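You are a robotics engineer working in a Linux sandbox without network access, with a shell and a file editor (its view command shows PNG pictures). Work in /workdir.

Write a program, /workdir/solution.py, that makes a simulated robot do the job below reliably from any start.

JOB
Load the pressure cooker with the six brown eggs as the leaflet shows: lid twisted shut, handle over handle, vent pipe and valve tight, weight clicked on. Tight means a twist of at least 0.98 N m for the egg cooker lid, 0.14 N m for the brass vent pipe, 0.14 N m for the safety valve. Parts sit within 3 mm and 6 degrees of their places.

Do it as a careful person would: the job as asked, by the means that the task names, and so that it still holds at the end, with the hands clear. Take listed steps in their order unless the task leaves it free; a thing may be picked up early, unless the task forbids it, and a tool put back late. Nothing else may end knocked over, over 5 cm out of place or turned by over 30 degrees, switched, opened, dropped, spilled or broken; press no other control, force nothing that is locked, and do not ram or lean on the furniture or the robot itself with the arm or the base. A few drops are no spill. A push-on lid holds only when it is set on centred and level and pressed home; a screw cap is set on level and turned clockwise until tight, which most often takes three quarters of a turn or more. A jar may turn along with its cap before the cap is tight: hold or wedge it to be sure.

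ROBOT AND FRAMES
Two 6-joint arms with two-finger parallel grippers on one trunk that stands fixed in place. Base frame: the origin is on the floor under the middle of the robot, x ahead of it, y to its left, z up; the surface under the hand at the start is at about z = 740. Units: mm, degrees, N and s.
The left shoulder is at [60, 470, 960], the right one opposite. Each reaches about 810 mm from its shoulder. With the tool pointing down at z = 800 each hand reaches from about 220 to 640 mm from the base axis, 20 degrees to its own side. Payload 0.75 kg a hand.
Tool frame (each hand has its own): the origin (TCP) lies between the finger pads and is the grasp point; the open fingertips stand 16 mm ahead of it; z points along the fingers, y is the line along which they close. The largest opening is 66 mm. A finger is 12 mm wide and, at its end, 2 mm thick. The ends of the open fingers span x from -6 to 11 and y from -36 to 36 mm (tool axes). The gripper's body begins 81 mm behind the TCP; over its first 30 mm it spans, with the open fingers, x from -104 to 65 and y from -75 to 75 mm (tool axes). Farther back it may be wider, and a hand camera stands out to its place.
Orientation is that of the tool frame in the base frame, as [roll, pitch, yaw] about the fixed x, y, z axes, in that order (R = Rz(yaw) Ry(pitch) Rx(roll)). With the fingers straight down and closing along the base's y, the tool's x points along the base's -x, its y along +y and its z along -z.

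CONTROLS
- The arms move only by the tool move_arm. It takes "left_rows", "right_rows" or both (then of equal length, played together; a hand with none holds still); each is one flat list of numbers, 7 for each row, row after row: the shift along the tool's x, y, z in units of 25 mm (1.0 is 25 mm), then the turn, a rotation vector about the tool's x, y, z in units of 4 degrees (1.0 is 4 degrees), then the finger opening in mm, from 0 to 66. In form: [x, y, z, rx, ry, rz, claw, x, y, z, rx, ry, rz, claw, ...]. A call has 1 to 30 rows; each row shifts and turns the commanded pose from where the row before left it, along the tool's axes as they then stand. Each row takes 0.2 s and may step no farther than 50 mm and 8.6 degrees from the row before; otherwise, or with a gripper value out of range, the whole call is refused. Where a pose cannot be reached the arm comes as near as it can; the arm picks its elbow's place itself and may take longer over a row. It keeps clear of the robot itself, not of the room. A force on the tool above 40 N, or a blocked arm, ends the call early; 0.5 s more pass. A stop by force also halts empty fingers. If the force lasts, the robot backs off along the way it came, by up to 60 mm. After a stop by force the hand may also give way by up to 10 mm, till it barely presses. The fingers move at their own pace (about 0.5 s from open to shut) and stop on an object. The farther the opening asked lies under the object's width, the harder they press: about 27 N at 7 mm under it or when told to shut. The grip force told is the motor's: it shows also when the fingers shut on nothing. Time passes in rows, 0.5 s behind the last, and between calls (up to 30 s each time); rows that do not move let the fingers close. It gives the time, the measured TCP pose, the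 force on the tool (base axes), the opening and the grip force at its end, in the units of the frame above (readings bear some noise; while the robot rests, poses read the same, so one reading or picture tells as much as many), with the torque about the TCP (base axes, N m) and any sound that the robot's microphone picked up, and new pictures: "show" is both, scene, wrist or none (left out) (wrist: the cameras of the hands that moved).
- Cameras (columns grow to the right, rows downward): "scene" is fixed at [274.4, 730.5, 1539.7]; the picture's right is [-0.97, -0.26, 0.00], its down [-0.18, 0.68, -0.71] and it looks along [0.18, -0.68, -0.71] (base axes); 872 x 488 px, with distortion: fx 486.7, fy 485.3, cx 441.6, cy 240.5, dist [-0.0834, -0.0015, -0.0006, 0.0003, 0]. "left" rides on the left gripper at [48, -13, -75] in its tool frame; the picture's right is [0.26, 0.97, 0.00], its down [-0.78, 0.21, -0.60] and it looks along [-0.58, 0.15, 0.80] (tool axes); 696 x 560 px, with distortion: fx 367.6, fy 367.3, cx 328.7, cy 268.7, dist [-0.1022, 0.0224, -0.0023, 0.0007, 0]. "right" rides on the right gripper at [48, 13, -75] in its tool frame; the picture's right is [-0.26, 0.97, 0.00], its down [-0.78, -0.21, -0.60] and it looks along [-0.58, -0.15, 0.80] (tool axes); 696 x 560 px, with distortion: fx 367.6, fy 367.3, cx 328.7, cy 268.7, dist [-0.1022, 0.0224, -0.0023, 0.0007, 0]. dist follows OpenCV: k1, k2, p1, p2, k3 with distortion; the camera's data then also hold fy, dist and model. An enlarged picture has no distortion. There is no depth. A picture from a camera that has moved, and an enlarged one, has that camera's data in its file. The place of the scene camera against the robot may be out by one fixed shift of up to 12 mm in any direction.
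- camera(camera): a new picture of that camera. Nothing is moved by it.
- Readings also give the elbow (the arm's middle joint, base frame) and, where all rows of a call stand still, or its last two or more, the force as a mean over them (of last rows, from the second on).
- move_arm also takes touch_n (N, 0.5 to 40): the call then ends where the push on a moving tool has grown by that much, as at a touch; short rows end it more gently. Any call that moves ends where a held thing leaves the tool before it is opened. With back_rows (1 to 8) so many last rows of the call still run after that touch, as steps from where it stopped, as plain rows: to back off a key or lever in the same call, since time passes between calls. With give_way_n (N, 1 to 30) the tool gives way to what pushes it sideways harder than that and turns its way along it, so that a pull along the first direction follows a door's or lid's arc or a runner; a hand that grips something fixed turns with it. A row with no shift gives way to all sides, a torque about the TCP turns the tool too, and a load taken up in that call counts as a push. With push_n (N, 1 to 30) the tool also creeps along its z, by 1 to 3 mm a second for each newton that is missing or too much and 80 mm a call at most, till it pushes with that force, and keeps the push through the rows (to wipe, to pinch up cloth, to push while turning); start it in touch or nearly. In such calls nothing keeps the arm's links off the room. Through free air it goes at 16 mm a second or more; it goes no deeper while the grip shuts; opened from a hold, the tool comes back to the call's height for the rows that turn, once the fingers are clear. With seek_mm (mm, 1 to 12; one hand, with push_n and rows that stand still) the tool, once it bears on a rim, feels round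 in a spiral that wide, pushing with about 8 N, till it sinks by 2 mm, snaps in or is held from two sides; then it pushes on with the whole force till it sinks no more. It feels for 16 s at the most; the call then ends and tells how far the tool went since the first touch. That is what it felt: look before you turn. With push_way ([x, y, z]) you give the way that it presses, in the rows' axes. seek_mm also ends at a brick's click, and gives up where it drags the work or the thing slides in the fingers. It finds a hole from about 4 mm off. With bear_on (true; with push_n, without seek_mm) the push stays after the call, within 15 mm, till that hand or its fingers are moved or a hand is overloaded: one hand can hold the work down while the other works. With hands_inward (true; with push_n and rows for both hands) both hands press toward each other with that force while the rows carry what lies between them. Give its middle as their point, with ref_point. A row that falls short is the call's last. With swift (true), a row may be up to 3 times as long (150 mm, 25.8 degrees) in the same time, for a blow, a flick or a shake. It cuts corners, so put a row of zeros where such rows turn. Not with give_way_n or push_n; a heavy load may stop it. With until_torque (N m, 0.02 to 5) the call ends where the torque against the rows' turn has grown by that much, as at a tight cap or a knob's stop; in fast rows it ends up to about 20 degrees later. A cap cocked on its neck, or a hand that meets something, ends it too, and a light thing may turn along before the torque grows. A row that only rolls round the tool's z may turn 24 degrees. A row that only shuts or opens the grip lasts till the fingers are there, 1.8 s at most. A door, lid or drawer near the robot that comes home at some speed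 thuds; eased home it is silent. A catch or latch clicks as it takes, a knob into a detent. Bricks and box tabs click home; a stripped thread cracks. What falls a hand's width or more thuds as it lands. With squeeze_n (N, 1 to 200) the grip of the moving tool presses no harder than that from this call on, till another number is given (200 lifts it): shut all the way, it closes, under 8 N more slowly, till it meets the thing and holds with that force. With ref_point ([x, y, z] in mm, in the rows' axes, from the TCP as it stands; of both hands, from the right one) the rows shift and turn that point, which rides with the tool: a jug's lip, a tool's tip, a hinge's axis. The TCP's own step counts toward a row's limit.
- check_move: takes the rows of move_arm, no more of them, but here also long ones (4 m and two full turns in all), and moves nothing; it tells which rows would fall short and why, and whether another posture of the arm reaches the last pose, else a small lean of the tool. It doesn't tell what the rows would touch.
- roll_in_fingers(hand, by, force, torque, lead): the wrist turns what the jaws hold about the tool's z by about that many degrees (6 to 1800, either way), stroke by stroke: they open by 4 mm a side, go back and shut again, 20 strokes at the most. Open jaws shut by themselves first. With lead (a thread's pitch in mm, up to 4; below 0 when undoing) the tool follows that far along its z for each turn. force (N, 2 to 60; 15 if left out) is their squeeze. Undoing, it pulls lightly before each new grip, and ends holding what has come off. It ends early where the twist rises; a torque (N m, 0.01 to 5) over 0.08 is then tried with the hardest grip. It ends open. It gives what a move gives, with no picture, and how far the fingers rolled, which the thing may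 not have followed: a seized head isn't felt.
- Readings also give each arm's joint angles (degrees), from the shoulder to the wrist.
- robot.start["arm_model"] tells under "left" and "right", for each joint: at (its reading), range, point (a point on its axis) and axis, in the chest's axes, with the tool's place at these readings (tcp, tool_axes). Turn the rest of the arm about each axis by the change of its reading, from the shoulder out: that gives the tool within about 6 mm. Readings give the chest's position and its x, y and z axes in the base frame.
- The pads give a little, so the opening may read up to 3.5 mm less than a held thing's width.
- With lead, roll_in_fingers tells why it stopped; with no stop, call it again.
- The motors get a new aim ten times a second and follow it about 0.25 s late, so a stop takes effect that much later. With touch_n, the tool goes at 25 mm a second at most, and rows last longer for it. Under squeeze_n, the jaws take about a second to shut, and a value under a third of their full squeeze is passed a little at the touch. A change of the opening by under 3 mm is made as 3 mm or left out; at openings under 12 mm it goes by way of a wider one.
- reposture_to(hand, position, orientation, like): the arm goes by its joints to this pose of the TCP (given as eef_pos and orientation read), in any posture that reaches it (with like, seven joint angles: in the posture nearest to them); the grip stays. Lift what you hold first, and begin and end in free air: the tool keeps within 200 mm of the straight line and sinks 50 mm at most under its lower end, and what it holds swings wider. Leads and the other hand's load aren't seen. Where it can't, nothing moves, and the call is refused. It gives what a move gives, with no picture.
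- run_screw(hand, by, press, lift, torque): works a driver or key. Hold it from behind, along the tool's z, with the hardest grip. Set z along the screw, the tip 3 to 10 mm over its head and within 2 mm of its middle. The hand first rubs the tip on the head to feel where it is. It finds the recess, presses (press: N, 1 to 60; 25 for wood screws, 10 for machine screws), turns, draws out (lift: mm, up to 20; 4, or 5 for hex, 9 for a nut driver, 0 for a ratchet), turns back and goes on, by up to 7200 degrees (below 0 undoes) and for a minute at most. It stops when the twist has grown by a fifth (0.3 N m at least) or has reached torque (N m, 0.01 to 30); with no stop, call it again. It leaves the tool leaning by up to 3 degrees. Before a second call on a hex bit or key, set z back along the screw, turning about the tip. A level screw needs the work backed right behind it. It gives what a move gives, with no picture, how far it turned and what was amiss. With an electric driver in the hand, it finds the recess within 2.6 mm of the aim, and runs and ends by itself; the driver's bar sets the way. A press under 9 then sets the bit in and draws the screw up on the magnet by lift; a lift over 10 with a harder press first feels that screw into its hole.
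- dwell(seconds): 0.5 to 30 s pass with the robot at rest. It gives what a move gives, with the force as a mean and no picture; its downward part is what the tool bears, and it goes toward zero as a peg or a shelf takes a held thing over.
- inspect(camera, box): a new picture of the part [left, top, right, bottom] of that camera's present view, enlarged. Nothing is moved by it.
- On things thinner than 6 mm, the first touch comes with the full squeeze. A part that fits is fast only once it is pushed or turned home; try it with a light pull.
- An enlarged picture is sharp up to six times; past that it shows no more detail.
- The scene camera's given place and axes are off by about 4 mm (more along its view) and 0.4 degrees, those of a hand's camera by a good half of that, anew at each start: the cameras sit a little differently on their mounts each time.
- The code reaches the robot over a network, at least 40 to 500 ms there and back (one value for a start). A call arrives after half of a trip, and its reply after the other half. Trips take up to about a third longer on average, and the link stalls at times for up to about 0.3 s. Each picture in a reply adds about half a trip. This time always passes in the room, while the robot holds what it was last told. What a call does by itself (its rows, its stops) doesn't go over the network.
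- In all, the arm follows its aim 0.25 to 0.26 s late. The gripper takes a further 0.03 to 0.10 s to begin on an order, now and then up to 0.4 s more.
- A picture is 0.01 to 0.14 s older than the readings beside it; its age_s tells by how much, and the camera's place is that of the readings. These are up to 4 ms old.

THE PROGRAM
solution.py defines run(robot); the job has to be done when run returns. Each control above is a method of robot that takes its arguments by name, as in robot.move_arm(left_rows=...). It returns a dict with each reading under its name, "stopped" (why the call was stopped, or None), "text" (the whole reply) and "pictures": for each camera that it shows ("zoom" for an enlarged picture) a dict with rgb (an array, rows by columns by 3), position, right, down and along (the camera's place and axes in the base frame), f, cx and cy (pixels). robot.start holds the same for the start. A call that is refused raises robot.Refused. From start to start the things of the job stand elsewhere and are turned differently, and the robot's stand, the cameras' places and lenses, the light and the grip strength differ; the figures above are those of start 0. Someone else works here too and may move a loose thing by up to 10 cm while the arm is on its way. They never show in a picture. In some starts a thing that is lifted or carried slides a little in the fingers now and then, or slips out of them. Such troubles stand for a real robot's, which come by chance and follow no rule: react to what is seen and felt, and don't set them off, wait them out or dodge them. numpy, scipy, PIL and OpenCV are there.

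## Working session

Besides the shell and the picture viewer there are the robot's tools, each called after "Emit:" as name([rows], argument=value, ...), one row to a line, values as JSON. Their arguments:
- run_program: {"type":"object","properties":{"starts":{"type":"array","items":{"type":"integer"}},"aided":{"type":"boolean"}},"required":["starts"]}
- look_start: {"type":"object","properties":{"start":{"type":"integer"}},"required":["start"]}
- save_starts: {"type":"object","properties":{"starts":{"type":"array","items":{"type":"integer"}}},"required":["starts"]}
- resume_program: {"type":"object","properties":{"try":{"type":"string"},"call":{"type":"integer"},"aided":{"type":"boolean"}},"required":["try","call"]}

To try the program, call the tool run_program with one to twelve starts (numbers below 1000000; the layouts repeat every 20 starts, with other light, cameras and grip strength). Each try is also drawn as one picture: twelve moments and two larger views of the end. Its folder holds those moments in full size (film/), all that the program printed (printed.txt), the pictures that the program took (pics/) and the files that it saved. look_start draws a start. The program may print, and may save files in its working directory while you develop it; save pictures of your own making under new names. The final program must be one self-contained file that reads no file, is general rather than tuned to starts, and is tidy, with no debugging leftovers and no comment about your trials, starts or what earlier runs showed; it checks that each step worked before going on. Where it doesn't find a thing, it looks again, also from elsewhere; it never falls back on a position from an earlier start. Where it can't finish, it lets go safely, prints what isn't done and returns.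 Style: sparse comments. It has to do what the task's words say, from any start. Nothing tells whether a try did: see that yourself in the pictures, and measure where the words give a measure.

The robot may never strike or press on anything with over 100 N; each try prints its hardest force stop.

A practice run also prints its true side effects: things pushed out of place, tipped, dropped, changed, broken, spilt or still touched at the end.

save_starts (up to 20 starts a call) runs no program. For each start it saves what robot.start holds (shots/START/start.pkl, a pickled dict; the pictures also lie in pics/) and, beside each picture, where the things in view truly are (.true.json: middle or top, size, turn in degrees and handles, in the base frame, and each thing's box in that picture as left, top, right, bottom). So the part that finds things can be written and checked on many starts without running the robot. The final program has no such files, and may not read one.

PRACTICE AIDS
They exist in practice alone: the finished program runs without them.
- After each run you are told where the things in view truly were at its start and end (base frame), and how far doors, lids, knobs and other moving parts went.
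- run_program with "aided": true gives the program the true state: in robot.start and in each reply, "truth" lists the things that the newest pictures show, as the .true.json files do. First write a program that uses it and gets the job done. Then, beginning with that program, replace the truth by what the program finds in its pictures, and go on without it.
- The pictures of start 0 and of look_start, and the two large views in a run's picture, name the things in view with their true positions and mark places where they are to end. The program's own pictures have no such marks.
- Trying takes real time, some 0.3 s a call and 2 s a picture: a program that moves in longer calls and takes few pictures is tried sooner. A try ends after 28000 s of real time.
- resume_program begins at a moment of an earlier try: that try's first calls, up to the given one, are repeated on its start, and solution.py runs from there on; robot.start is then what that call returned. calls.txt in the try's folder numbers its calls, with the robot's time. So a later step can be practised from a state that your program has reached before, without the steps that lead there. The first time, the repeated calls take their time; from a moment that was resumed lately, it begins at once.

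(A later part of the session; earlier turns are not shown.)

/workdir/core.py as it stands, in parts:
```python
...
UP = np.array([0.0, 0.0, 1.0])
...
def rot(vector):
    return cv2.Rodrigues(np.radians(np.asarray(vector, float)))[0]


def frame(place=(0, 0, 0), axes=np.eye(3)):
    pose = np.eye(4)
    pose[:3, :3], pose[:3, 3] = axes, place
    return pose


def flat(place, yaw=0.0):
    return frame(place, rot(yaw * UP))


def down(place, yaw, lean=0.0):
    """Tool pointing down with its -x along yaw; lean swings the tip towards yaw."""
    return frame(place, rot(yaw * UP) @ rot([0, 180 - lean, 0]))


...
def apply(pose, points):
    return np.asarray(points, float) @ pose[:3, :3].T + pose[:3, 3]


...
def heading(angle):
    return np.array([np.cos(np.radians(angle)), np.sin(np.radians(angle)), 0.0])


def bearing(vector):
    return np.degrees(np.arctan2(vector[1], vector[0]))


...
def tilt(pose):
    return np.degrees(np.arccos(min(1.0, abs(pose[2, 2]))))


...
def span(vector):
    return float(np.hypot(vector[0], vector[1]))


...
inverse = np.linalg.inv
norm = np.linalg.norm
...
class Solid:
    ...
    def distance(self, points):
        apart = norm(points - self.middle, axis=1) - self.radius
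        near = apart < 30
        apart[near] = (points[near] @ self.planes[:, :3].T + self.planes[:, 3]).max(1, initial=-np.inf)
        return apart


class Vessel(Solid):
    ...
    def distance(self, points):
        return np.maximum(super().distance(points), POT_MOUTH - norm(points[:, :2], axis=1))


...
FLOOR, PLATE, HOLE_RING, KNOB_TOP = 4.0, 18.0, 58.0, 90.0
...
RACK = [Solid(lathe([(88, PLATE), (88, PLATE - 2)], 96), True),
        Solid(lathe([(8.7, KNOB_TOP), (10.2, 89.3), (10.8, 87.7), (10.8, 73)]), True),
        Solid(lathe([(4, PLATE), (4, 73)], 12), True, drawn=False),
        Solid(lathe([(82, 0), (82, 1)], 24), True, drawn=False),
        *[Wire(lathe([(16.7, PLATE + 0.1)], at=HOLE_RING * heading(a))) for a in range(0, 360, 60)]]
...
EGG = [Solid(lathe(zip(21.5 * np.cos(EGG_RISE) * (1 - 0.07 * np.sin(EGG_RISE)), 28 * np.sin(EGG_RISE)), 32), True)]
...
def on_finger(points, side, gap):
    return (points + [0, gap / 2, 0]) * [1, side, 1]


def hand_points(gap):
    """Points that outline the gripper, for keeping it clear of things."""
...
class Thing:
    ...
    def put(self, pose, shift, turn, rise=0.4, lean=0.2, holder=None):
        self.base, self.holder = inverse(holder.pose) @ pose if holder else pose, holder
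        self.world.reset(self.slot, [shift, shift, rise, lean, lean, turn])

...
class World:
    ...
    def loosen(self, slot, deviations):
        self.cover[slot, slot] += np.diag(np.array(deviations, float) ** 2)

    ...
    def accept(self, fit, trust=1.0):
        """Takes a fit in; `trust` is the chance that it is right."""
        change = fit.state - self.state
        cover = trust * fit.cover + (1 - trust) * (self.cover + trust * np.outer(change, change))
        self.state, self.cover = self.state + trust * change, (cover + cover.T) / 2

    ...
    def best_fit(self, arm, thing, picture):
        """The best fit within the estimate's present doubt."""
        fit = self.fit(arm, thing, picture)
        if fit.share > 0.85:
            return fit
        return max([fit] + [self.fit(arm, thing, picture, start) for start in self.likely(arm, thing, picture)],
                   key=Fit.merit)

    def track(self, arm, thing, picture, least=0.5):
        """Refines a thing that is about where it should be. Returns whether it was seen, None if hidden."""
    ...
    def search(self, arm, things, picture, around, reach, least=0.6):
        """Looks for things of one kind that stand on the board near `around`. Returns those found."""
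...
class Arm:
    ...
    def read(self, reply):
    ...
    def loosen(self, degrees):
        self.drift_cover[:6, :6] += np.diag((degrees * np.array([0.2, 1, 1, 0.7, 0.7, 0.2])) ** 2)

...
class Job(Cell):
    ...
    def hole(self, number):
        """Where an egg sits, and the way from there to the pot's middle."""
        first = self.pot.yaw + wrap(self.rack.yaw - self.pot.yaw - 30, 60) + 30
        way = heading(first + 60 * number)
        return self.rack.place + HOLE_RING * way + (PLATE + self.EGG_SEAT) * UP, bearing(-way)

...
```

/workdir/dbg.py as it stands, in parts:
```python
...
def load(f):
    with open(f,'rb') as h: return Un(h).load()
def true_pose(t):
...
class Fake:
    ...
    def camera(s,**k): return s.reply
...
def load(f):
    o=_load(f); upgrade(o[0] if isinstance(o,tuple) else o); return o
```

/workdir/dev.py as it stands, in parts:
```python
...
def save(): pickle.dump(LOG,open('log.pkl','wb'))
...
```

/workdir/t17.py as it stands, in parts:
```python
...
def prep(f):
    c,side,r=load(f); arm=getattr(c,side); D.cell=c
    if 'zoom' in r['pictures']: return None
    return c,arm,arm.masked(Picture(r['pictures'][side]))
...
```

```bash
cd /workdir && cat > t23.py <<'E'
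import glob,sys,pickle,numpy as np
from dbg import *
import dbg
def eggs(r):
    out=[]
    for t in r.get('truth',[]):
        if 'egg' in t['name'] and 'cooker' not in t['name'] and 'rack' not in t['name'] and t['centre'][2]<795 and t['centre'][2]>788: out.append((t['name'][-1],t['tilt']))
    return out
class U(pickle.Unpickler):
    def persistent_load(s,p): return None
for run in sorted(sum([glob.glob(p) for p in sys.argv[1:]],[])):
    last={}; hist={}
    for f in sorted(glob.glob(run+'/look*.pkl'))[20:90]:
        try: o=U(open(f,'rb')).load()
        except Exception as e: print(e); break
        for n,t in eggs(o[2]):
            h=hist.setdefault(n,[])
            if not h or abs(h[-1][1]-t)>1: h.append((int(f[-7:-4]),t))
    print(run[5:],' | '.join(' '.join(f'{t}@{k}' for k,t in h) for n,h in hist.items()))
E
python3 t23.py 'runs/03[2-6]*' 'runs/042*'
```

```text
032_start27 1@27
032_start28 
033_start28 
034_start29 0@27 2@33 0@45 2@46 0@46 2@47 0@47 2@48 0@48 2@49 0@49 2@50 0@50 2@51 0@51 2@52 0@52 2@53 0@53 2@73
034_start30 1@49
035_start29 2@121
036_start31 2@27 5@39 2@40 5@40 2@41 5@41 2@42 5@42 2@43 5@43 2@44 5@44 2@45 5@45 0@45 2@46 5@46 0@46 2@47 5@47 0@47 2@48 5@48 0@48 2@49 5@49 0@49 2@50 5@50 0@50 2@51 5@51 0@51 5@51 2@52 5@52 0@52 5@52 2@53 5@53 0@53 5@53 2@54 5@54 0@54 5@54 2@55 5@55 0@55 5@55 2@56 5@56 0@56 5@56 2@57 5@57 0@57 5@57 3@57 1@58 5@58 0@58 5@58 3@58 1@59 5@59 0@59 5@59 3@59 1@60 5@60 0@60 5@60 3@60 1@61 5@61 0@61 5@61 3@61 1@62 5@62 0@62 5@62 3@62 1@63 5@63 0@63 5@63 3@63 1@64 5@64 0@64 5@64 3@64 1@65 5@65 0@65 5@65 3@65 1@66 5@66 3@66 1@67 5@67
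036_start32 1@27
036_start33 1@37
036_start34 0@27 2@33 0@33 2@37 0@37 2@38 10@38 2@39 10@39
036_start35 2@27 0@39 3@40 0@40 3@41 0@41 3@43 0@43 3@44 0@44 3@45 0@45 3@46 0@46 3@47 0@47 3@49 0@49 3@50 0@50 3@51 0@51 3@52 0@52 3@53 0@53 3@55 0@55 3@56 0@56 3@57 0@57 2@57 0@58 2@58 0@59 2@59 0@60 2@60 0@61 2@61 0@62 2@62 0@63 2@63 0@64 2@64 0@65 2@65 0@66 2@66
036_start36 
042_start37 2@27 4@33 1@36 4@36 1@37 4@37 1@38 4@38 1@39 4@39 7@39 1@40 4@40 7@40 4@41 7@41 1@42 4@42 7@42 1@43 4@43 7@43 1@44 4@44 7@44 1@45 3@45 6@45 3@45 1@46 3@46 6@46 3@46 1@47 3@47 6@47 3@47 1@48 3@48 6@48 3@48 1@49 3@49 6@49 3@49 1@50 3@50 6@50 3@50 1@51 3@51 6@51 4@51 1@51 3@52 6@52 4@52 1@52 3@53 6@53 4@53 1@53 3@54 6@54 4@54 1@54 3@55 6@55 4@55 1@55 3@56 6@56 4@56 1@56 6@57 3@57 1@57 7@57 2@58 6@58 3@58 1@58 7@58 2@59 6@59 3@59 1@59 7@59 1@60 6@60 3@60 1@60 6@61 3@61 1@61 6@62 3@62 1@62 6@63 3@63 1@63 7@63 1@64 6@64 3@64 1@64 7@64 1@65 6@65 3@65 1@65 7@65 1@66 3@66 1@66 7@66 1@67
042_start38 0@47 2@53 0@53 2@57 0@57 2@58 0@58 2@59 7@59 2@60 7@60 1@61 7@61 1@62 7@62 2@63 7@63 2@64 7@64 1@65 6@65 1@66 6@66 1@67 6@67 1@68 6@68 1@69 6@69 1@70 6@70 1@71 6@71 4@71 1@72 6@72 4@72 1@73 6@73 4@73 1@74 6@74 4@74 1@75 6@75 4@75 1@76 6@76 4@76 1@77 6@77 4@77 1@78 6@78 4@78 1@79 6@79 4@79 1@80 6@80 4@80 1@81 6@81 4@81 1@82 6@82 4@82 1@83 6@83 4@83 1@84 6@84 4@84 1@85 6@85 4@85 1@86 6@86 4@86 1@87 6@87 4@87
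042_start39 1@28 7@40 0@41 7@41 0@42 7@42 0@43 7@43 0@44 7@44 0@45 7@45 0@46 5@46 8@46 0@47 5@47 8@47 0@48 5@48 8@48 0@49 5@49 8@49 0@50 5@50 8@50 0@51 5@51 8@51 0@52 5@52 7@52 13@52 0@53 5@53 7@53 13@53 0@54 5@54 7@54 13@54 0@55 5@55 7@55 13@55 0@56 5@56 7@56 13@56 0@57 5@57 7@57 13@57 7@58 1@58 5@58 7@58 10@58 4@58 7@59 1@59 5@59 7@59 10@59 4@59 7@60 1@60 5@60 7@60 10@60 4@60 7@61 1@61 5@61 7@61 10@61 4@61 7@62 1@62 5@62 7@62 10@62 4@62 7@63 1@63 5@63 7@63 10@63 4@63 6@64 1@64 5@64 7@64 10@64 4@64 6@65 1@65 5@65 7@65 10@65 4@65 6@66 1@66 5@66 7@66 10@66 4@66 6@67 1@67 5@67 7@67 10@67 4@67 6@68 4@68
042_start40 0@27 2@33 0@39 2@40 0@40 2@41 0@41 2@42 0@42 2@43 0@43 2@44 0@44 2@45 4@51 2@52 4@52 2@53 4@53 2@54 4@54 2@55 4@55 2@56 4@56 1@57 3@58 1@58 3@59 1@59 3@60 1@60 3@61 1@61 3@62 1@62 3@63 1@63 3@64 1@64 3@65 1@65 3@66 1@66
042_start41 1@27 15@33 2@34 15@34 2@35 15@35 2@36 15@36 2@37 15@37 2@38 15@38 2@39 12@39 15@39 2@40 12@40 15@40 2@41 12@41 15@41 12@42 15@42 2@43 12@43 15@43 2@44 12@44 15@44 2@45 12@45 0@45 2@46 12@46 0@46 2@47 12@47 0@47 2@48 12@48 0@48 2@49 12@49 0@49 2@50 12@50 0@50 2@51 11@51 13@51 0@51 2@52 11@52 13@52 0@52 2@53 11@53 13@53 0@53 2@54 11@54 13@54 0@54 2@55 11@55 13@55 0@55 2@56 11@56 13@56 0@56 4@57 11@57 13@57 2@57 4@57 11@58 13@58 2@58 4@58 11@59 13@59 2@59 4@59 11@60 13@60 2@60 4@60 11@61 13@61 2@61 4@61 11@62 13@62 2@62 4@62 11@63 2@63 4@63 11@64 2@64 4@64 11@65 2@65 4@65 11@66 2@66 4@66
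042_start42 1@27 9@33 1@36 9@36 1@37 9@37 1@38 9@38 1@39 3@39 12@39 1@40 3@40 12@40 3@41 12@41 1@42 3@42 12@42 1@43 3@43 12@43 1@44 3@44 12@44 1@45 3@45 10@45 5@45 1@46 3@46 10@46 5@46 1@47 3@47 10@47 5@47 1@48 3@48 10@48 5@48 1@49 3@49 10@49 5@49 1@50 3@50 10@50 5@50 1@51 3@51 10@51 4@51 7@51 1@52 3@52 10@52 4@52 7@52 1@53 3@53 10@53 4@53 7@53 1@54 3@54 10@54 4@54 7@54 1@55 3@55 10@55 4@55 7@55 1@56 3@56 10@56 4@56 7@56 3@57 10@57 4@57 6@57 0@57 7@58 3@58 10@58 4@58 6@58 0@58 7@59 3@59 10@59 4@59 6@59 0@59 7@60 3@60 10@60 4@60 6@60 0@60 7@61 3@61 10@61 4@61 6@61 0@61 3@62 10@62 4@62 6@62 0@62 7@63 3@63 9@63 4@63 6@63 0@63 7@64 3@64 9@64 4@64 6@64 0@64 7@65 3@65 9@65 4@65 6@65 0@65 7@66 3@66 6@66 0@66 7@67
042_start43 2@27 11@39 2@40 11@40 2@41 11@41 2@42 11@42 2@43 11@43 2@44 11@44 2@45 9@45 2@46 9@46 2@47 9@47 1@48 9@48 2@49 9@49 2@50 9@50 2@51 0@51 9@51 7@51 19@51 2@52 0@52 9@52 7@52 19@52 2@53 0@53 9@53 7@53 19@53 0@54 9@54 7@54 19@54 2@55 0@55 9@55 7@55 19@55 2@56 0@56 9@56 7@56 19@56 1@57 9@57 7@57 18@57 3@57 1@58 9@58 7@58 18@58 3@58 1@59 9@59 7@59 18@59 3@59 1@60 9@60 7@60 18@60 3@60 1@61 9@61 7@61 18@61 3@61 1@62 9@62 7@62 18@62 3@62 1@63 8@63 18@63 3@63 1@64 8@64 18@64 3@64 1@65 8@65 18@65 3@65 1@66 7@66 18@66 3@66 1@67 18@67
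042_start44 1@27 11@33 1@34 11@34 1@35 11@35 1@36 11@36 1@37 11@37 1@38 11@38 1@39 7@39 1@40 7@40 1@41 7@41 1@42 7@42 1@43 7@43 1@44 7@44 1@45 7@45 2@45 7@46 2@46 7@47 2@47 7@48 2@48 7@49 2@49 7@50 2@50 7@51 2@51 7@52 2@52 7@53 2@53 7@54 2@54 7@55 2@55 7@56 2@56 6@57 2@57 6@58 2@58 6@59 2@59 6@60 2@60 6@61 2@61 6@62 2@62 6@63 2@63 6@64 2@64 6@65 2@65 6@66 2@66 6@67 2@67
042_start45 1@27 6@45 0@46 6@46 0@47 6@47 0@48 6@48 2@49 0@49 6@49 2@50 0@50 6@50 2@51 0@51 5@51 0@52 5@52 0@53 5@53 0@54 5@54 2@55 0@55 5@55 2@56 0@56 5@56 2@57 6@57 1@57 6@58 1@58 6@59 1@59 6@60 1@60 6@61 1@61 6@62 1@62 5@63 1@63 5@64 1@64 5@65 1@65 5@66 1@66
042_start46 0@27 2@33 4@39 2@40 4@40 1@41 4@41 2@42 4@42 2@43 4@43 2@44 4@44 2@45 4@45 0@45 4@46 0@46 4@47 0@47 2@48 4@48 0@48 2@49 4@49 0@49 2@50 4@50 0@50 2@51 5@51 1@51 5@52 1@52 5@53 1@53 5@54 1@54 5@55 1@55 5@56 1@56 4@57 1@57 4@57 1@57 3@57 1@57 4@58 1@58 4@58 1@58 3@58 1@58 4@59 1@59 3@59 1@59 4@60 1@60 3@60 1@61 4@61 1@61 3@61 1@62 4@62 1@62 3@62 1@62 4@63 1@63 4@63 1@63 3@63 1@63 4@64 1@64 4@64 1@64 3@64 1@64 4@65 1@65 4@65 1@65 3@65 1@65 4@66 1@66 4@66 1@66 3@66 1@66 4@67
042_start47 1@27 4@39 10@39 0@40 4@40 10@40 0@41 4@41 10@41 0@42 4@42 10@42 0@43 4@43 10@43 0@44 4@44 10@44 0@45 4@45 9@45 5@45 0@46 4@46 9@46 5@46 0@47 4@47 9@47 5@47 0@48 4@48 9@48 5@48 0@49 4@49 9@49 5@49 0@50 4@50 9@50 5@50 1@51 4@51 9@51 4@51 1@52 4@52 9@52 4@52 1@53 4@53 9@53 4@53 1@54 4@54 9@54 4@54 1@55 4@55 9@55 4@55 1@56 4@56 9@56 4@56 1@57 4@57 9@57 4@57 1@58 4@58 9@58 4@58 1@59 4@59 9@59 4@59 1@60 4@60 9@60 4@60 1@61 4@61 9@61 4@61 1@62 4@62 9@62 4@62 1@63 4@63 9@63 4@63 1@64 4@64 9@64 4@64 1@65 4@65 9@65 4@65 1@66 4@66 9@66 4@66
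042_start48 1@27 3@33 7@33 3@34 7@34 3@35 7@35 3@36 7@36 3@37 7@37 3@38 7@38 2@39 5@39 2@39 5@40 2@40 5@41 2@41 5@42 2@42 5@43 2@43 5@44 2@44 5@45 2@45 0@45 2@46 5@46 2@46 0@46 2@47 5@47 2@47 0@47 2@48 5@48 2@48 0@48 2@49 5@49 2@49 0@49 2@50 5@50 2@50 0@50 2@51 5@51 2@51 5@52 2@52 5@53 2@53 5@54 2@54 5@55 2@55 5@56 2@56 5@57 2@57 4@57 1@57 5@58 2@58 4@58 1@58 5@59 2@59 4@59 1@59 5@60 2@60 4@60 1@60 5@61 2@61 4@61 1@61 5@62 2@62 4@62 1@62 5@63 2@63 5@64 2@64 5@65 2@65 5@66 2@66
```

```bash
cd /workdir; cat t17.py t20.py ed.py mont.py
```

```text
"""constrained vs free fit shares over saved looks"""
import glob,sys
from dbg import *
D.draw=False; D.verbose=False
rng=np.random.default_rng(0)
def prep(f):
    c,side,r=load(f); arm=getattr(c,side); D.cell=c
    if 'zoom' in r['pictures']: return None
    return c,arm,arm.masked(Picture(r['pictures'][side]))
def free(w,arm,t,pic):
    cover=w.cover.copy(); state=w.state.copy()
    w.loosen(t.slot,[6,6,6,2,2,3])
    best=w.best_fit(arm,t,pic)
    for k in range(8):
        base=nudged(t.base,best.state[t.slot]) if best.count else t.local
        g=nudged(base,rng.normal(size=6)*[2,2,3,1,1,1]); g=t.holder.pose@g if t.holder else g
        f=w.fit(arm,t,pic,g)
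        if f.share>best.share: best=f
    w.cover=cover
    return best
if __name__=='__main__':
  out=[]
  for f in [f for a in sys.argv[2:] for f in sorted(glob.glob(f'runs/{a}/look*.pkl'))]:
    p=prep(f)
    if not p: continue
    c,arm,pic=p; w=c.world
    for t in sorted(w.present(),key=lambda t:(not t.carried,-t.radius)):
        if not t.watched: continue
        pose=inverse(arm.camera)@t.pose
        if not(pose[2,3]>0 and norm(pose[:3,3])<350+3*t.radius): continue
        pts,_,fr,_,_=w.edges(arm,t,pic)
        if (fr&pic.shows(apply(pose,pts))).sum()<24: continue
        a=w.best_fit(arm,t,pic)
        b=free(w,arm,t,pic) if t.radius>50 or t.name!='egg' else a
        out.append((f,arm.side,t.name,t.carried,norm(pose[:3,3]),a.count,a.share,a.surprise,b.share,b.surprise))
        if a.share>=.5 and a.surprise<30: w.accept(a)
  pickle.dump(out,open(sys.argv[1],'wb'))
"""draw new track results for given looks: run/look ..."""
import sys
from dbg import *
from t17 import prep
ims=[]
for a in sys.argv[1:]:
    r,n=a.split('/'); c,arm,pic=prep(f'runs/{r}/look{int(n):03d}.pkl'); D.draw=True; D.verbose=True; D.im=None; w=c.world
    for t in sorted(w.present(),key=lambda t:(not t.carried,-t.radius)):
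        t.disturb(0.1*t.carried)
        if t.watched: w.track(arm,t,pic)
    print(a,'; '.join(D.lines)); D.lines=[]
    ims.append(cv2.resize(D.im[60:-60,60:-60],None,fx=.85,fy=.85,interpolation=cv2.INTER_AREA))
while len(ims)%2: ims.append(ims[0]*0)
cv2.imwrite('pics/m.png',np.vstack([np.hstack(ims[i:i+2]) for i in range(0,len(ims),2)]))
def sub(p,*pairs):
    p='/workdir/src/'+p; s=open(p).read()
    for a,b in zip(pairs[::2],pairs[1::2]):
        assert s.count(a)==1,(p,a,s.count(a)); s=s.replace(a,b)
    open(p,'w').write(s)
def part(p,a,b):
    s=open('/workdir/src/'+p).read(); return s[s.index(a):s.index(b)]
import cv2,numpy as np,sys
def mont(files,out,cols=3,w=620):
    ims=[]
    for f in files:
        i=cv2.imread(f) if isinstance(f,str) else f
        i=cv2.resize(i,(w,int(round(w*i.shape[0]/i.shape[1]))),interpolation=cv2.INTER_AREA)
        if isinstance(f,str): cv2.putText(i,f.split('/')[-1],(5,18),0,0.55,(0,255,255),2)
        ims.append(i)
    h=max(i.shape[0] for i in ims)
    ims=[np.pad(i,((0,h-i.shape[0]),(0,0),(0,0))) for i in ims]
    while len(ims)%cols: ims.append(ims[0]*0)
    cv2.imwrite(out,np.vstack([np.hstack(ims[r:r+cols]) for r in range(0,len(ims),cols)]))
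if __name__=='__main__':
    mont(sys.argv[3:],'/workdir/pics/m.png',int(sys.argv[1]),int(sys.argv[2]))
```

```bash
cd /workdir && cat > t24.py <<'E'
import re,glob,sys
from dbg import *
from t17 import prep
rows=[]
for run in sorted(glob.glob('runs/042*')):
    L=open(run+'/log.txt').read().split('\n'); k=0
    for i,l in enumerate(L):
        m=re.match(r'  look (\d+) ',l)
        if m: n=int(m.group(1))
        if 'NOTE left' in l and 'egg' in l and 'true' in l:
            t=int(re.search(r'true.*tilt (\d+)',l).group(1))
            c,arm,pic=prep(f'{run}/look{n:03d}.pkl'); w=c.world; egg=c.eggs[k]; k+=1
            for th in (c.pot,c.rack): w.track(arm,th,pic)
            w.loosen(egg.slot,[1,1,0,8,8,0])
            for it in range(1):
                f=w.best_fit(arm,egg,pic)
            w.accept(f); p=egg.pose; cam=arm.camera
            sd=np.sqrt(np.diag(w.cover)[egg.slot])
            v=inverse(arm.pose)[:3,:3]@p[:3,2]
            rows.append((t,tilt(p),f.share,f.count,np.degrees(v[:2]),sd[3:5],egg.place-c.hole(k-1)[0],run[-2:],n))
rows.sort(key=lambda r:r[0])
for r in rows: print(f'{r[0]:2d} est {r[1]:4.1f} share {r[2]:.2f}/{r[3]} dir',*r[4:])
E
python3 t24.py
```

```text
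 0 est  2.4 share 0.94/90 dir [5.6 2.6] [3.5 3.3] [ 0.3  0.6 -1.1] 38 47
 0 est  1.8 share 0.94/90 dir [3.8 0.1] [2.3 2.5] [-1.   0.2 -1.2] 38 53
 0 est  4.3 share 0.94/91 dir [9.3 1.4] [3.4 3.7] [ 0.3  0.7 -0.8] 40 27
 0 est  0.5 share 0.94/90 dir [6.3 0.1] [3. 4.] [-1.3 -0.3 -2.1] 40 39
 0 est  0.7 share 0.94/90 dir [5.7 0.8] [2.6 2.6] [ 0.6 -0.7 -1.2] 41 45
 0 est  6.6 share 0.93/90 dir [12.   1.9] [4.2 4.1] [ 0.9  0.5 -1. ] 42 57
 0 est  2.6 share 0.94/90 dir [ 4.4 -1.7] [2.6 2.2] [-0.3  0.6 -1.8] 45 33
 0 est  1.0 share 0.94/90 dir [5.1 1. ] [3.  2.7] [ 0.1  0.2 -0.9] 46 27
 0 est  1.3 share 0.94/90 dir [7.2 0.2] [2.8 2.9] [-0.3 -0.5 -1. ] 46 45
 0 est  1.0 share 0.94/90 dir [ 6.8 -0.6] [3.2 3. ] [ 0.2 -0.4 -1.5] 46 51
 0 est  0.8 share 0.94/90 dir [ 5.  -1.2] [2.6 2.7] [ 0.2 -0.8 -1.9] 48 45
 1 est  1.1 share 0.94/91 dir [6.9 1.1] [3.  2.9] [ 0.5 -0.7 -0.8] 37 51
 1 est  2.2 share 0.94/90 dir [5.1 1.5] [3.  2.7] [ 0.2  0.3 -0.7] 39 28
 1 est  1.6 share 0.94/90 dir [ 7.  -1.2] [2.7 2.8] [-0.5 -0.1 -1.6] 39 34
 1 est  2.9 share 0.93/90 dir [8.9 0.3] [3.4 3.3] [ 1.  -0.3 -0.9] 40 57
 1 est  2.8 share 0.94/91 dir [7.6 2.1] [3.  3.2] [ 0.1  0.3 -0.8] 41 27
 1 est  0.8 share 0.94/90 dir [ 6.1 -0.3] [2.9 3.5] [ 0.6 -0.6 -1.6] 41 51
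 1 est  2.1 share 0.94/90 dir [5.2 2. ] [3.3 3.2] [-0.1  0.3 -1.2] 42 27
 1 est  3.1 share 0.94/90 dir [ 4.4 -3. ] [2.3 2.9] [-0.7  0.4 -1.5] 43 33
 1 est  3.6 share 0.93/90 dir [5.3 3.5] [3.5 3.1] [ 0.   0.3 -1.3] 44 27
 1 est  2.6 share 0.94/90 dir [ 8.9 -0.8] [3.6 3.1] [ 0.4 -0.4 -0.9] 44 51
 1 est  2.8 share 0.94/90 dir [8.7 1.2] [3.2 3.2] [ 1.1  0.8 -1.4] 44 57
 1 est  2.5 share 0.94/90 dir [5.5 2.1] [4.  2.9] [ 0.3  0.3 -0.9] 45 27
 1 est  1.1 share 0.94/90 dir [6.5 1.1] [2.9 2.9] [-0.5  0.1 -1.9] 45 39
 1 est  4.3 share 0.93/90 dir [10.1  0.7] [3.1 3.2] [ 1.2  0.7 -1. ] 45 57
 1 est  3.7 share 0.94/90 dir [ 3.  -2.1] [2.3 2.7] [-0.6  0.4 -1.1] 46 33
 1 est  3.3 share 0.91/90 dir [ 9.5 -0.7] [3.1 3.6] [ 1.2  0.1 -1.6] 46 57
 1 est  1.8 share 0.94/90 dir [5.  1.3] [3.5 3.5] [ 0.2  0.4 -0.9] 47 27
 1 est  1.4 share 0.94/90 dir [4.5 0. ] [3.2 2.9] [-1.2 -0.2 -1.3] 47 33
 1 est  2.0 share 0.94/90 dir [7.6 0.7] [3. 3.] [ 0.3  0.6 -0.5] 48 27
 1 est  4.7 share 0.93/91 dir [9.1 3.1] [3.4 3. ] [ 1.1  0.1 -1.1] 48 57
 2 est  1.3 share 0.94/90 dir [5.6 1.2] [3. 3.] [ 0.2  0.4 -0.6] 37 27
 2 est  3.9 share 0.94/90 dir [ 4.4 -3.2] [2.3 2.8] [-0.9  0.6 -1.6] 40 33
 2 est  1.8 share 0.94/90 dir [ 4.2 -1.5] [2.4 2.5] [-0.5 -1.  -1.6] 40 45
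 2 est  3.4 share 0.91/90 dir [6.  3.4] [3.4 3.4] [ 0.3  0.5 -0.6] 43 27
 2 est  0.3 share 0.94/90 dir [6.4 0. ] [3.  2.7] [-0.1 -0.7 -0.4] 44 45
 2 est  1.0 share 0.93/90 dir [ 5.  -0.2] [2.8 2.8] [-0.3 -0.4 -0.9] 48 39
 2 est  2.4 share 0.94/90 dir [ 8.5 -1.3] [3.2 3. ] [ 0.5 -0.5 -1.3] 48 51
 3 est  2.3 share 0.93/90 dir [ 8.2 -1.2] [3.  2.9] [ 0.6 -0.9 -2. ] 37 45
 3 est  3.1 share 0.93/91 dir [ 9.3 -1. ] [3.6 3.3] [ 0.6  1.4 -0.2] 43 57
 3 est  2.7 share 0.94/90 dir [ 6.2 -2.1] [2.9 2.9] [ 1.  -0.5 -1.5] 47 51
 3 est  4.0 share 0.94/90 dir [ 9.9 -1.7] [3.6 2.9] [ 0.9  0.4 -0.8] 47 57
 4 est  2.4 share 0.94/90 dir [ 7.5 -1.9] [3.1 2.7] [ 0.2  0.6 -1.2] 37 33
 4 est  3.2 share 0.94/90 dir [ 7.6 -2.7] [2.9 2.7] [ 0.3 -0.9 -1.2] 38 71
 4 est  5.8 share 0.94/90 dir [11.4 -0.4] [3.7 3.2] [ 0.9  0.  -0.9] 38 77
 4 est  6.9 share 0.92/90 dir [12.5 -2.2] [4.3 4.4] [ 0.8  0.4 -1.4] 39 58
 4 est  3.2 share 0.94/90 dir [ 8.3 -1.9] [4.3 3.4] [ 0.  -0.6 -1. ] 40 51
 4 est  4.5 share 0.93/90 dir [ 9.7 -1.4] [3.2 3.2] [ 0.8 -1.3 -0.6] 41 57
 4 est  1.5 share 0.94/90 dir [ 5.8 -1.2] [3.1 3.1] [ 0.7 -0.6 -0.5] 45 51
 4 est  2.1 share 0.94/90 dir [ 5.5 -1.6] [2.6 2.8] [ 0.2 -2.9 -1. ] 46 39
 5 est  2.8 share 0.94/90 dir [ 4.1 -2.4] [2.4 2.4] [ 0.1 -0.7 -0.6] 42 45
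 5 est  2.6 share 0.94/90 dir [ 3.6 -2. ] [2.7 2.9] [-0.3 -1.2 -0.8] 47 45
 6 est  4.1 share 0.94/90 dir [ 6.4 -4.2] [2.8 2.7] [-0.1 -0.5 -1.6] 45 45
 7 est  3.6 share 0.94/90 dir [ 5.7 -3.8] [2.5 2.5] [-0.8  0.4 -1.2] 37 39
 7 est  5.1 share 0.93/90 dir [10.2 -1.3] [4.8 7.4] [ 0.1  0.9 -1.1] 37 57
 7 est  5.5 share 0.94/90 dir [ 6.2 -5.4] [2.8 2.7] [-0.8 -0.2 -1.6] 38 59
 7 est  5.1 share 0.94/90 dir [ 1.5 -1.9] [2.5 2.4] [ 0.  -1.6 -1.1] 38 65
 7 est  3.1 share 0.94/90 dir [ 4.2 -2.4] [2.7 3. ] [-0.9 -0.2  0.3] 39 40
 7 est  6.3 share 0.94/90 dir [ 7.8 -6.5] [2.8 2.8] [ 0.2 -0.6 -2.1] 42 51
 7 est  4.5 share 0.94/90 dir [ 6.9 -4.6] [2.8 3. ] [-0.7 -0.3 -0.8] 44 39
 7 est  6.9 share 0.94/90 dir [ 4.2 -6.1] [2.3 2.4] [-2.3 -1.5 -0.5] 48 33
 8 est  4.5 share 0.94/91 dir [ 6.7 -4.8] [3.1 3.1] [ 0.  -0.2  0.1] 39 46
 8 est  5.3 share 0.94/91 dir [ 3.1 -4.6] [2.3 2.5] [-0.5 -0.7 -0.7] 43 45
 9 est  7.9 share 0.94/90 dir [ 1.9 -6.7] [2.6 2.4] [-0.   1.5 -0.8] 42 33
10 est  4.4 share 0.91/91 dir [ 1.  -0.3] [2.7 2.7] [-1.3 -0.7  2. ] 47 39
11 est  7.0 share 0.94/90 dir [ 3.6 -6.3] [2.6 2.6] [-1.3 -0.2 -1. ] 43 39
11 est  8.3 share 0.94/90 dir [ 5.2 -8.3] [3.2 3. ] [ 0.1  1.  -0.7] 44 33
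12 est  8.3 share 0.94/90 dir [ 8.  -8.2] [2.8 2.7] [-0.5  1.1 -0.2] 42 39
13 est  7.9 share 0.94/90 dir [ 6.3 -8.4] [2.5 3.1] [-0.3 -0.8 -0.3] 39 52
15 est 10.5 share 0.94/90 dir [ 7.6 -9.7] [2.9 2.7] [ 1.2  1.2 -0.3] 41 33
15 est  8.4 share 0.88/90 dir [ 8.2 -8.3] [3.7 3.3] [0.2 1.3 1. ] 41 39
19 est 10.5 share 0.66/90 dir [  9.4 -10.6] [2.9 4. ] [-0.8 -1.3  0.9] 43 51
```

```bash
cd /workdir && ls runs/042_start43 | grep -v look | head -30; ls runs/042_start43/film; python3 mont.py 2 800 runs/042_start43/look050.jpg runs/042_start43/look051.jpg runs/042_start43/look056.jpg runs/042_start43/look057.jpg
```

```text
calls.txt
ck_01.pkl
ck_02.pkl
ck_03.pkl
ck_04.pkl
ck_05.pkl
ck_06.pkl
ck_07.pkl
ck_08.pkl
ck_09.pkl
ck_10.pkl
ck_11.pkl
ck_12.pkl
ck_13.pkl
film
film.png
jl.pkl
log.txt
pics
printed.txt
solution.py
00_0s.png
01_124s.png
02_321s.png
03_445s.png
04_508s.png
05_566s.png
06_646s.png
07_693s.png
08_754s.png
09_771s.png
10_806s.png
11_819s.png
```

View /workdir/pics/m.png

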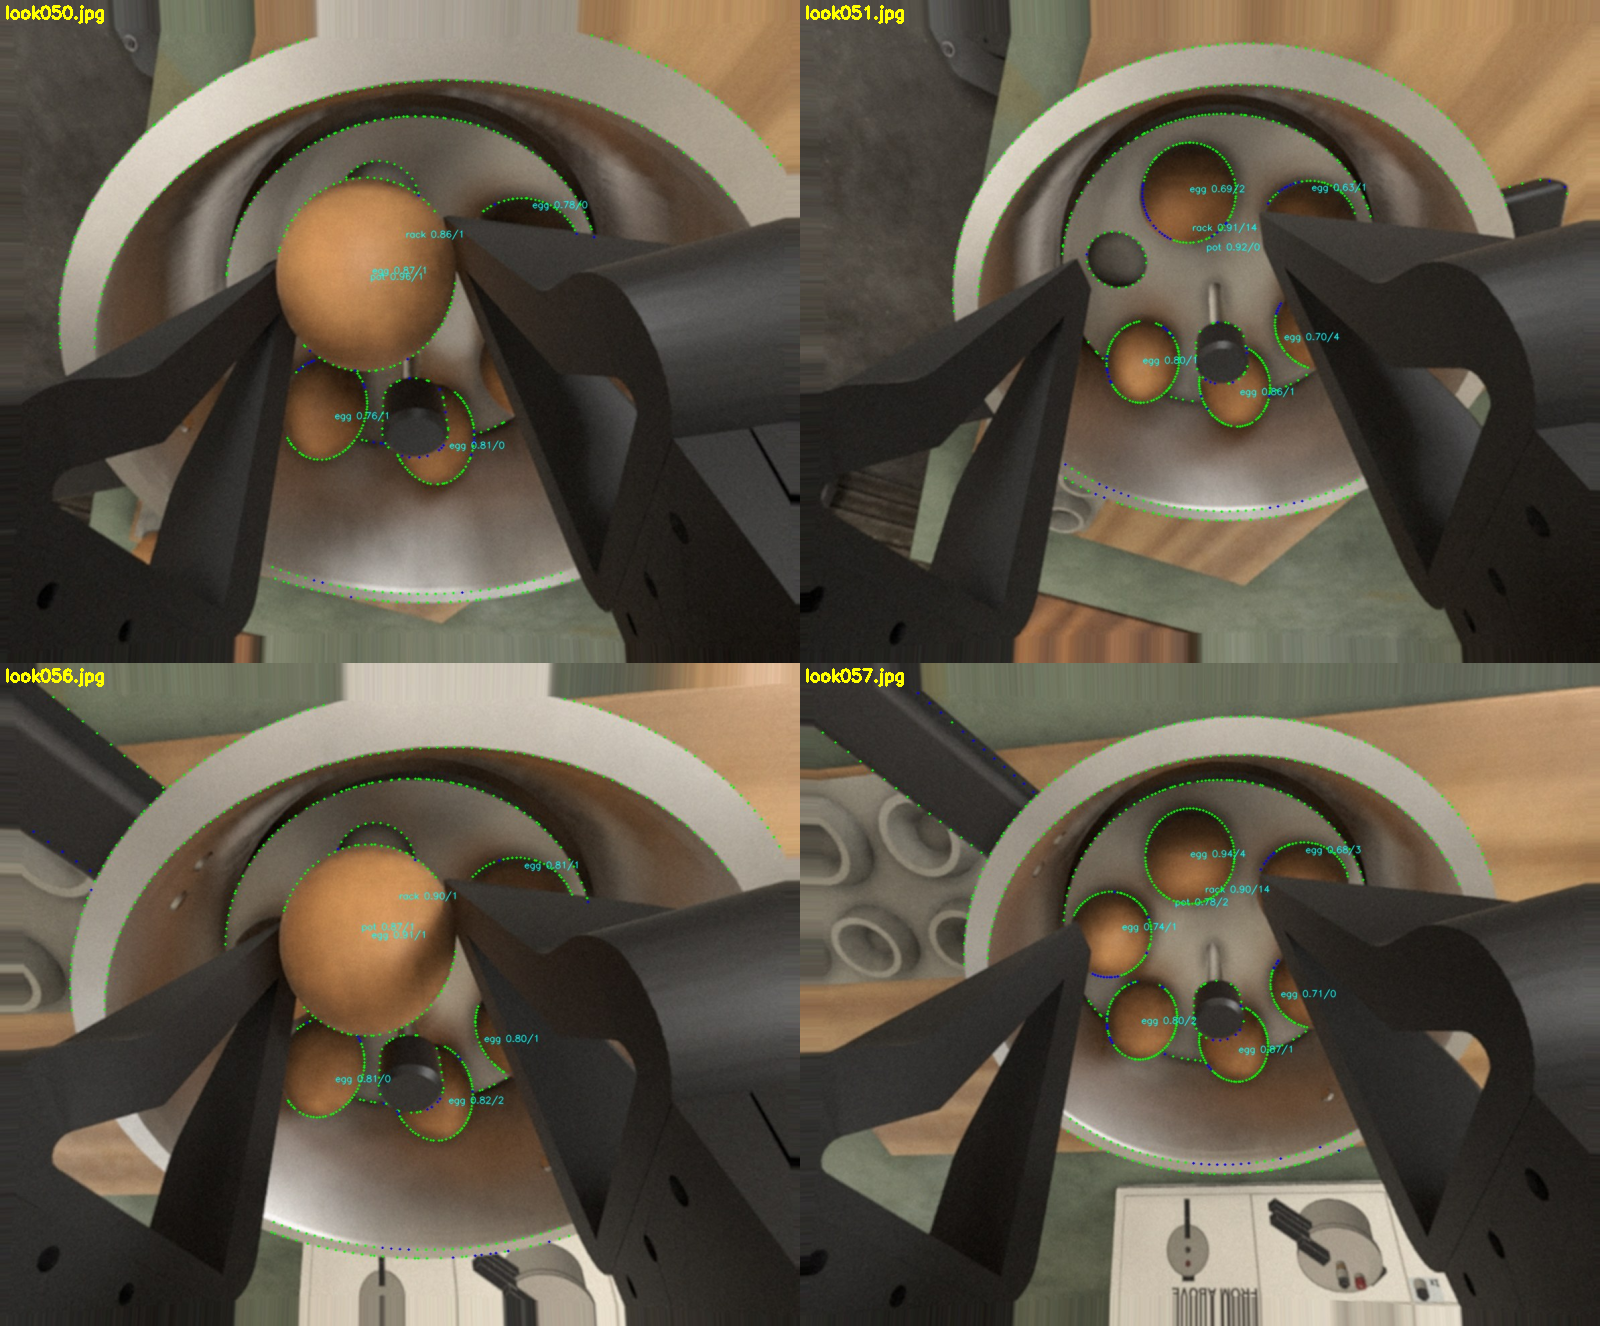

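```bash
cd /workdir && cat > t25.py <<'E'
from core import *
np.set_printoptions(suppress=True,precision=1,linewidth=200)
finger = np.array([(x, y, 17.6 - back) for back in np.arange(0, 96, 1.5)
   for x in np.linspace(max(-1.7 - 0.35 * back, -27), min(7.9 + 0.24 * back, 24), 9)
   for y in (0.1 * back, min(2 + 0.42 * back, 7 + 0.3 * back, 30))])
zc=FLOOR+PLATE+17.2
def clear(zoff,xoff,lean,gap):
    pose=down([58,0,zc-1.5],180,lean)@frame([xoff,0,zoff])
    P=apply(pose,np.vstack([on_finger(finger,s,gap) for s in (1,-1)]))
    n=58*heading(60)+zc*UP
    d=EGG[0].distance(P-n).min()
    H=np.vstack([P,apply(pose,hand_points(gap))])
    low=H[H[:,2]<101]; rim=93-norm(low[:,:2],axis=1).max()
    knob=min(s.distance(H-FLOOR*UP).min() for s in RACK[1:3])
    tips=apply(pose,[[3,0,17.6]])[0,2]-zc
    return d,rim,knob,tips
for zoff in (-7,-9.5,-11.5,-13):
  for lean in (-6,-3,0,3):
    print(zoff,lean,' | '.join(f'x{xoff}: '+' '.join('%.1f/%.1f'%clear(zoff,xoff,lean,g)[:2] for g in (48,50)) for xoff in (-3,-1.5,0,1.5)),'tips %.1f'%clear(zoff,-3,lean,50)[3])
E
python3 t25.py
```

```text
-7 -6 x-3: -0.2/3.5 -0.7/2.9 | x-1.5: 0.9/2.4 0.3/1.8 | x0: 1.9/1.2 1.4/0.6 | x1.5: 3.0/-0.1 2.5/-0.6 tips -12.0
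-7 -3 x-3: 0.9/0.8 0.4/0.2 | x-1.5: 2.0/-0.5 1.4/-1.0 | x0: 3.0/-1.7 2.5/-2.3 | x1.5: 4.0/-3.0 3.6/-3.5 tips -12.1
-7 0 x-3: 1.9/-2.2 1.4/-2.7 | x-1.5: 3.0/-3.4 2.4/-4.0 | x0: 4.0/-4.7 3.5/-5.2 | x1.5: 5.1/-5.9 4.7/-6.5 tips -12.1
-7 3 x-3: 3.0/-5.2 2.4/-5.7 | x-1.5: 3.9/-6.5 3.4/-7.0 | x0: 5.0/-7.7 4.5/-8.3 | x1.5: 6.1/-9.0 5.7/-9.5 tips -12.1
-9.5 -6 x-3: 1.0/3.9 0.4/3.4 | x-1.5: 2.0/2.7 1.5/2.1 | x0: 3.1/1.5 2.6/0.9 | x1.5: 4.1/0.3 3.6/-0.3 tips -9.6
-9.5 -3 x-3: 2.1/1.3 1.6/0.7 | x-1.5: 3.2/0.0 2.6/-0.5 | x0: 4.2/-1.2 3.7/-1.8 | x1.5: 5.2/-2.5 4.8/-3.0 tips -9.6
-9.5 0 x-3: 3.2/-1.7 2.6/-2.2 | x-1.5: 4.1/-2.9 3.6/-3.5 | x0: 5.2/-4.2 4.6/-4.7 | x1.5: 6.2/-5.4 5.8/-6.0 tips -9.6
-9.5 3 x-3: 4.1/-4.7 3.6/-5.2 | x-1.5: 5.1/-6.0 4.6/-6.5 | x0: 6.1/-7.2 5.6/-7.8 | x1.5: 7.2/-8.5 6.8/-9.0 tips -9.6
-11.5 -6 x-3: 1.9/4.2 1.4/3.7 | x-1.5: 3.0/3.4 2.4/2.8 | x0: 4.0/2.1 3.5/1.6 | x1.5: 5.1/0.9 4.5/0.3 tips -7.6
-11.5 -3 x-3: 3.1/1.5 2.5/1.0 | x-1.5: 4.1/0.3 3.6/-0.3 | x0: 5.1/-1.0 4.6/-1.5 | x1.5: 6.2/-2.2 5.7/-2.8 tips -7.6
-11.5 0 x-3: 4.1/-1.4 3.6/-2.0 | x-1.5: 5.1/-2.7 4.6/-3.2 | x0: 6.1/-3.9 5.6/-4.5 | x1.5: 7.2/-5.2 6.7/-5.7 tips -7.6
-11.5 3 x-3: 5.1/-4.5 4.5/-5.0 | x-1.5: 6.1/-5.7 5.5/-6.3 | x0: 7.1/-7.0 6.6/-7.5 | x1.5: 8.2/-8.3 7.7/-8.8 tips -7.6
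-13 -6 x-3: 2.7/4.7 2.1/4.1 | x-1.5: 3.7/3.9 3.2/3.3 | x0: 4.7/2.7 4.2/2.1 | x1.5: 5.8/1.4 5.2/0.9 tips -6.1
-13 -3 x-3: 3.8/2.0 3.2/1.4 | x-1.5: 4.8/0.8 4.3/0.2 | x0: 5.8/-0.5 5.3/-1.0 | x1.5: 6.9/-1.8 6.3/-2.3 tips -6.1
-13 0 x-3: 4.8/-1.2 4.2/-1.7 | x-1.5: 5.8/-2.4 5.2/-3.0 | x0: 6.9/-3.7 6.3/-4.2 | x1.5: 7.9/-5.0 7.4/-5.5 tips -6.1
-13 3 x-3: 5.8/-4.2 5.2/-4.8 | x-1.5: 6.8/-5.5 6.2/-6.0 | x0: 7.8/-6.8 7.2/-7.3 | x1.5: 8.8/-8.1 8.4/-8.6 tips -6.1
```

```bash
cd /workdir && cat > t26.py <<'E'
import re,glob,sys
from dbg import *
from t17 import prep
rows=[]
for run in sorted(glob.glob('runs/042*')):
    L=open(run+'/log.txt').read().split('\n'); ns=[]
    for i,l in enumerate(L):
        m=re.match(r'  look (\d+) ',l)
        if m: n=int(m.group(1))
        if ('NOTE left' in l or 'NOTE over' in l) and 'egg' in l and 'true' in l: ns+=[n] if 'left' in l else [n-1,n]
    for n in ns:
        c,side,r=load(f'{run}/look{n:03d}.pkl'); T=[t for t in r['truth'] if true_pose(t)[0]=='egg']
        c,arm,pic=prep(f'{run}/look{n:03d}.pkl'); w=c.world
        for th in (c.pot,c.rack): w.track(arm,th,pic)
        for k,egg in enumerate(c.eggs):
            if egg.holder is not c.rack: continue
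            t=min(T,key=lambda t:norm(t['centre']-egg.place))
            if norm(t['centre']-egg.place)>20: continue
            st,cv=w.state.copy(),w.cover.copy(); b=egg.base
            egg.put(flat(egg.place),1,0,1,10,c.rack)
            f=w.best_fit(arm,egg,pic)
            if f.count:
                w.accept(f); p=egg.pose; ray=egg.place-arm.camera[:3,3]
                v=np.degrees(rot(-bearing(ray)*UP)@p[:3,2])[:2]
                rows.append((t['tilt'],tilt(p),f.share,f.count,f.whole,np.degrees(np.arctan2(span(ray),-ray[2])),norm(ray),*v,*np.sqrt(np.linalg.eigvalsh(w.cover[egg.slot,egg.slot][3:5,3:5])),int(run[-2:]),n,k))
            w.state,w.cover,egg.base=st,cv,b
R=np.array(rows); np.save('t26.npy',R)
for lo,hi in ((0,15),(15,25),(25,35),(35,60)):
  for wl,wh in ((0,.6),(.6,.85),(.85,1.1)):
    m=(R[:,5]>=lo)&(R[:,5]<hi)&(R[:,4]>=wl)&(R[:,4]<wh); u=m&(R[:,0]<=2); b=m&(R[:,0]>=7)
    if u.sum()>2: print(lo,hi,wl,'n',u.sum(),'dist %.0f'%R[u,6].mean(),'upright mean',R[u,7:9].mean(0),'sd',R[u,7:9].std(0),'filter sd',R[u,9:11].mean(0),'share %.2f'%R[u,2].mean(),'| tilted n',b.sum(),'ratio %.2f'%(R[b,1]/R[b,0]).mean() if b.sum() else '')
E
python3 t26.py
```

```text
0 15 0.85 n 38 dist 184 upright mean [-1.3  0.3] sd [2.3 1.5] filter sd [2.9 3.6] share 0.93 | tilted n 19 ratio 0.69
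15 25 0 n 54 dist 197 upright mean [-2.  -1.4] sd [1.2 1.7] filter sd [4.  5.7] share 0.84 | tilted n 27 ratio 0.82
15 25 0.6 n 8 dist 195 upright mean [-1.9  0.1] sd [2.4 1. ] filter sd [3.4 5.5] share 0.90 | tilted n 2 ratio 0.57
25 35 0 n 46 dist 180 upright mean [-1.2 -1.4] sd [1.4 1.5] filter sd [4.6 6.3] share 0.78 | tilted n 21 ratio 0.66
25 35 0.6 n 5 dist 203 upright mean [-3.5  0.6] sd [1.4 0.7] filter sd [2.7 4.1] share 0.87 | tilted n 2 ratio 0.54
35 60 0 n 100 dist 210 upright mean [-0.8 -1.2] sd [1.6 2.1] filter sd [3.9 5.3] share 0.81 | tilted n 25 ratio 0.75
35 60 0.6 n 58 dist 227 upright mean [-0.2  1.2] sd [1.8 1.1] filter sd [2.2 3.7] share 0.86 | tilted n 18 ratio 0.97
35 60 0.85 n 19 dist 226 upright mean [-1.2 -0.9] sd [1.4 1.4] filter sd [2.  2.8] share 0.84 | tilted n 1 ratio 0.79
```

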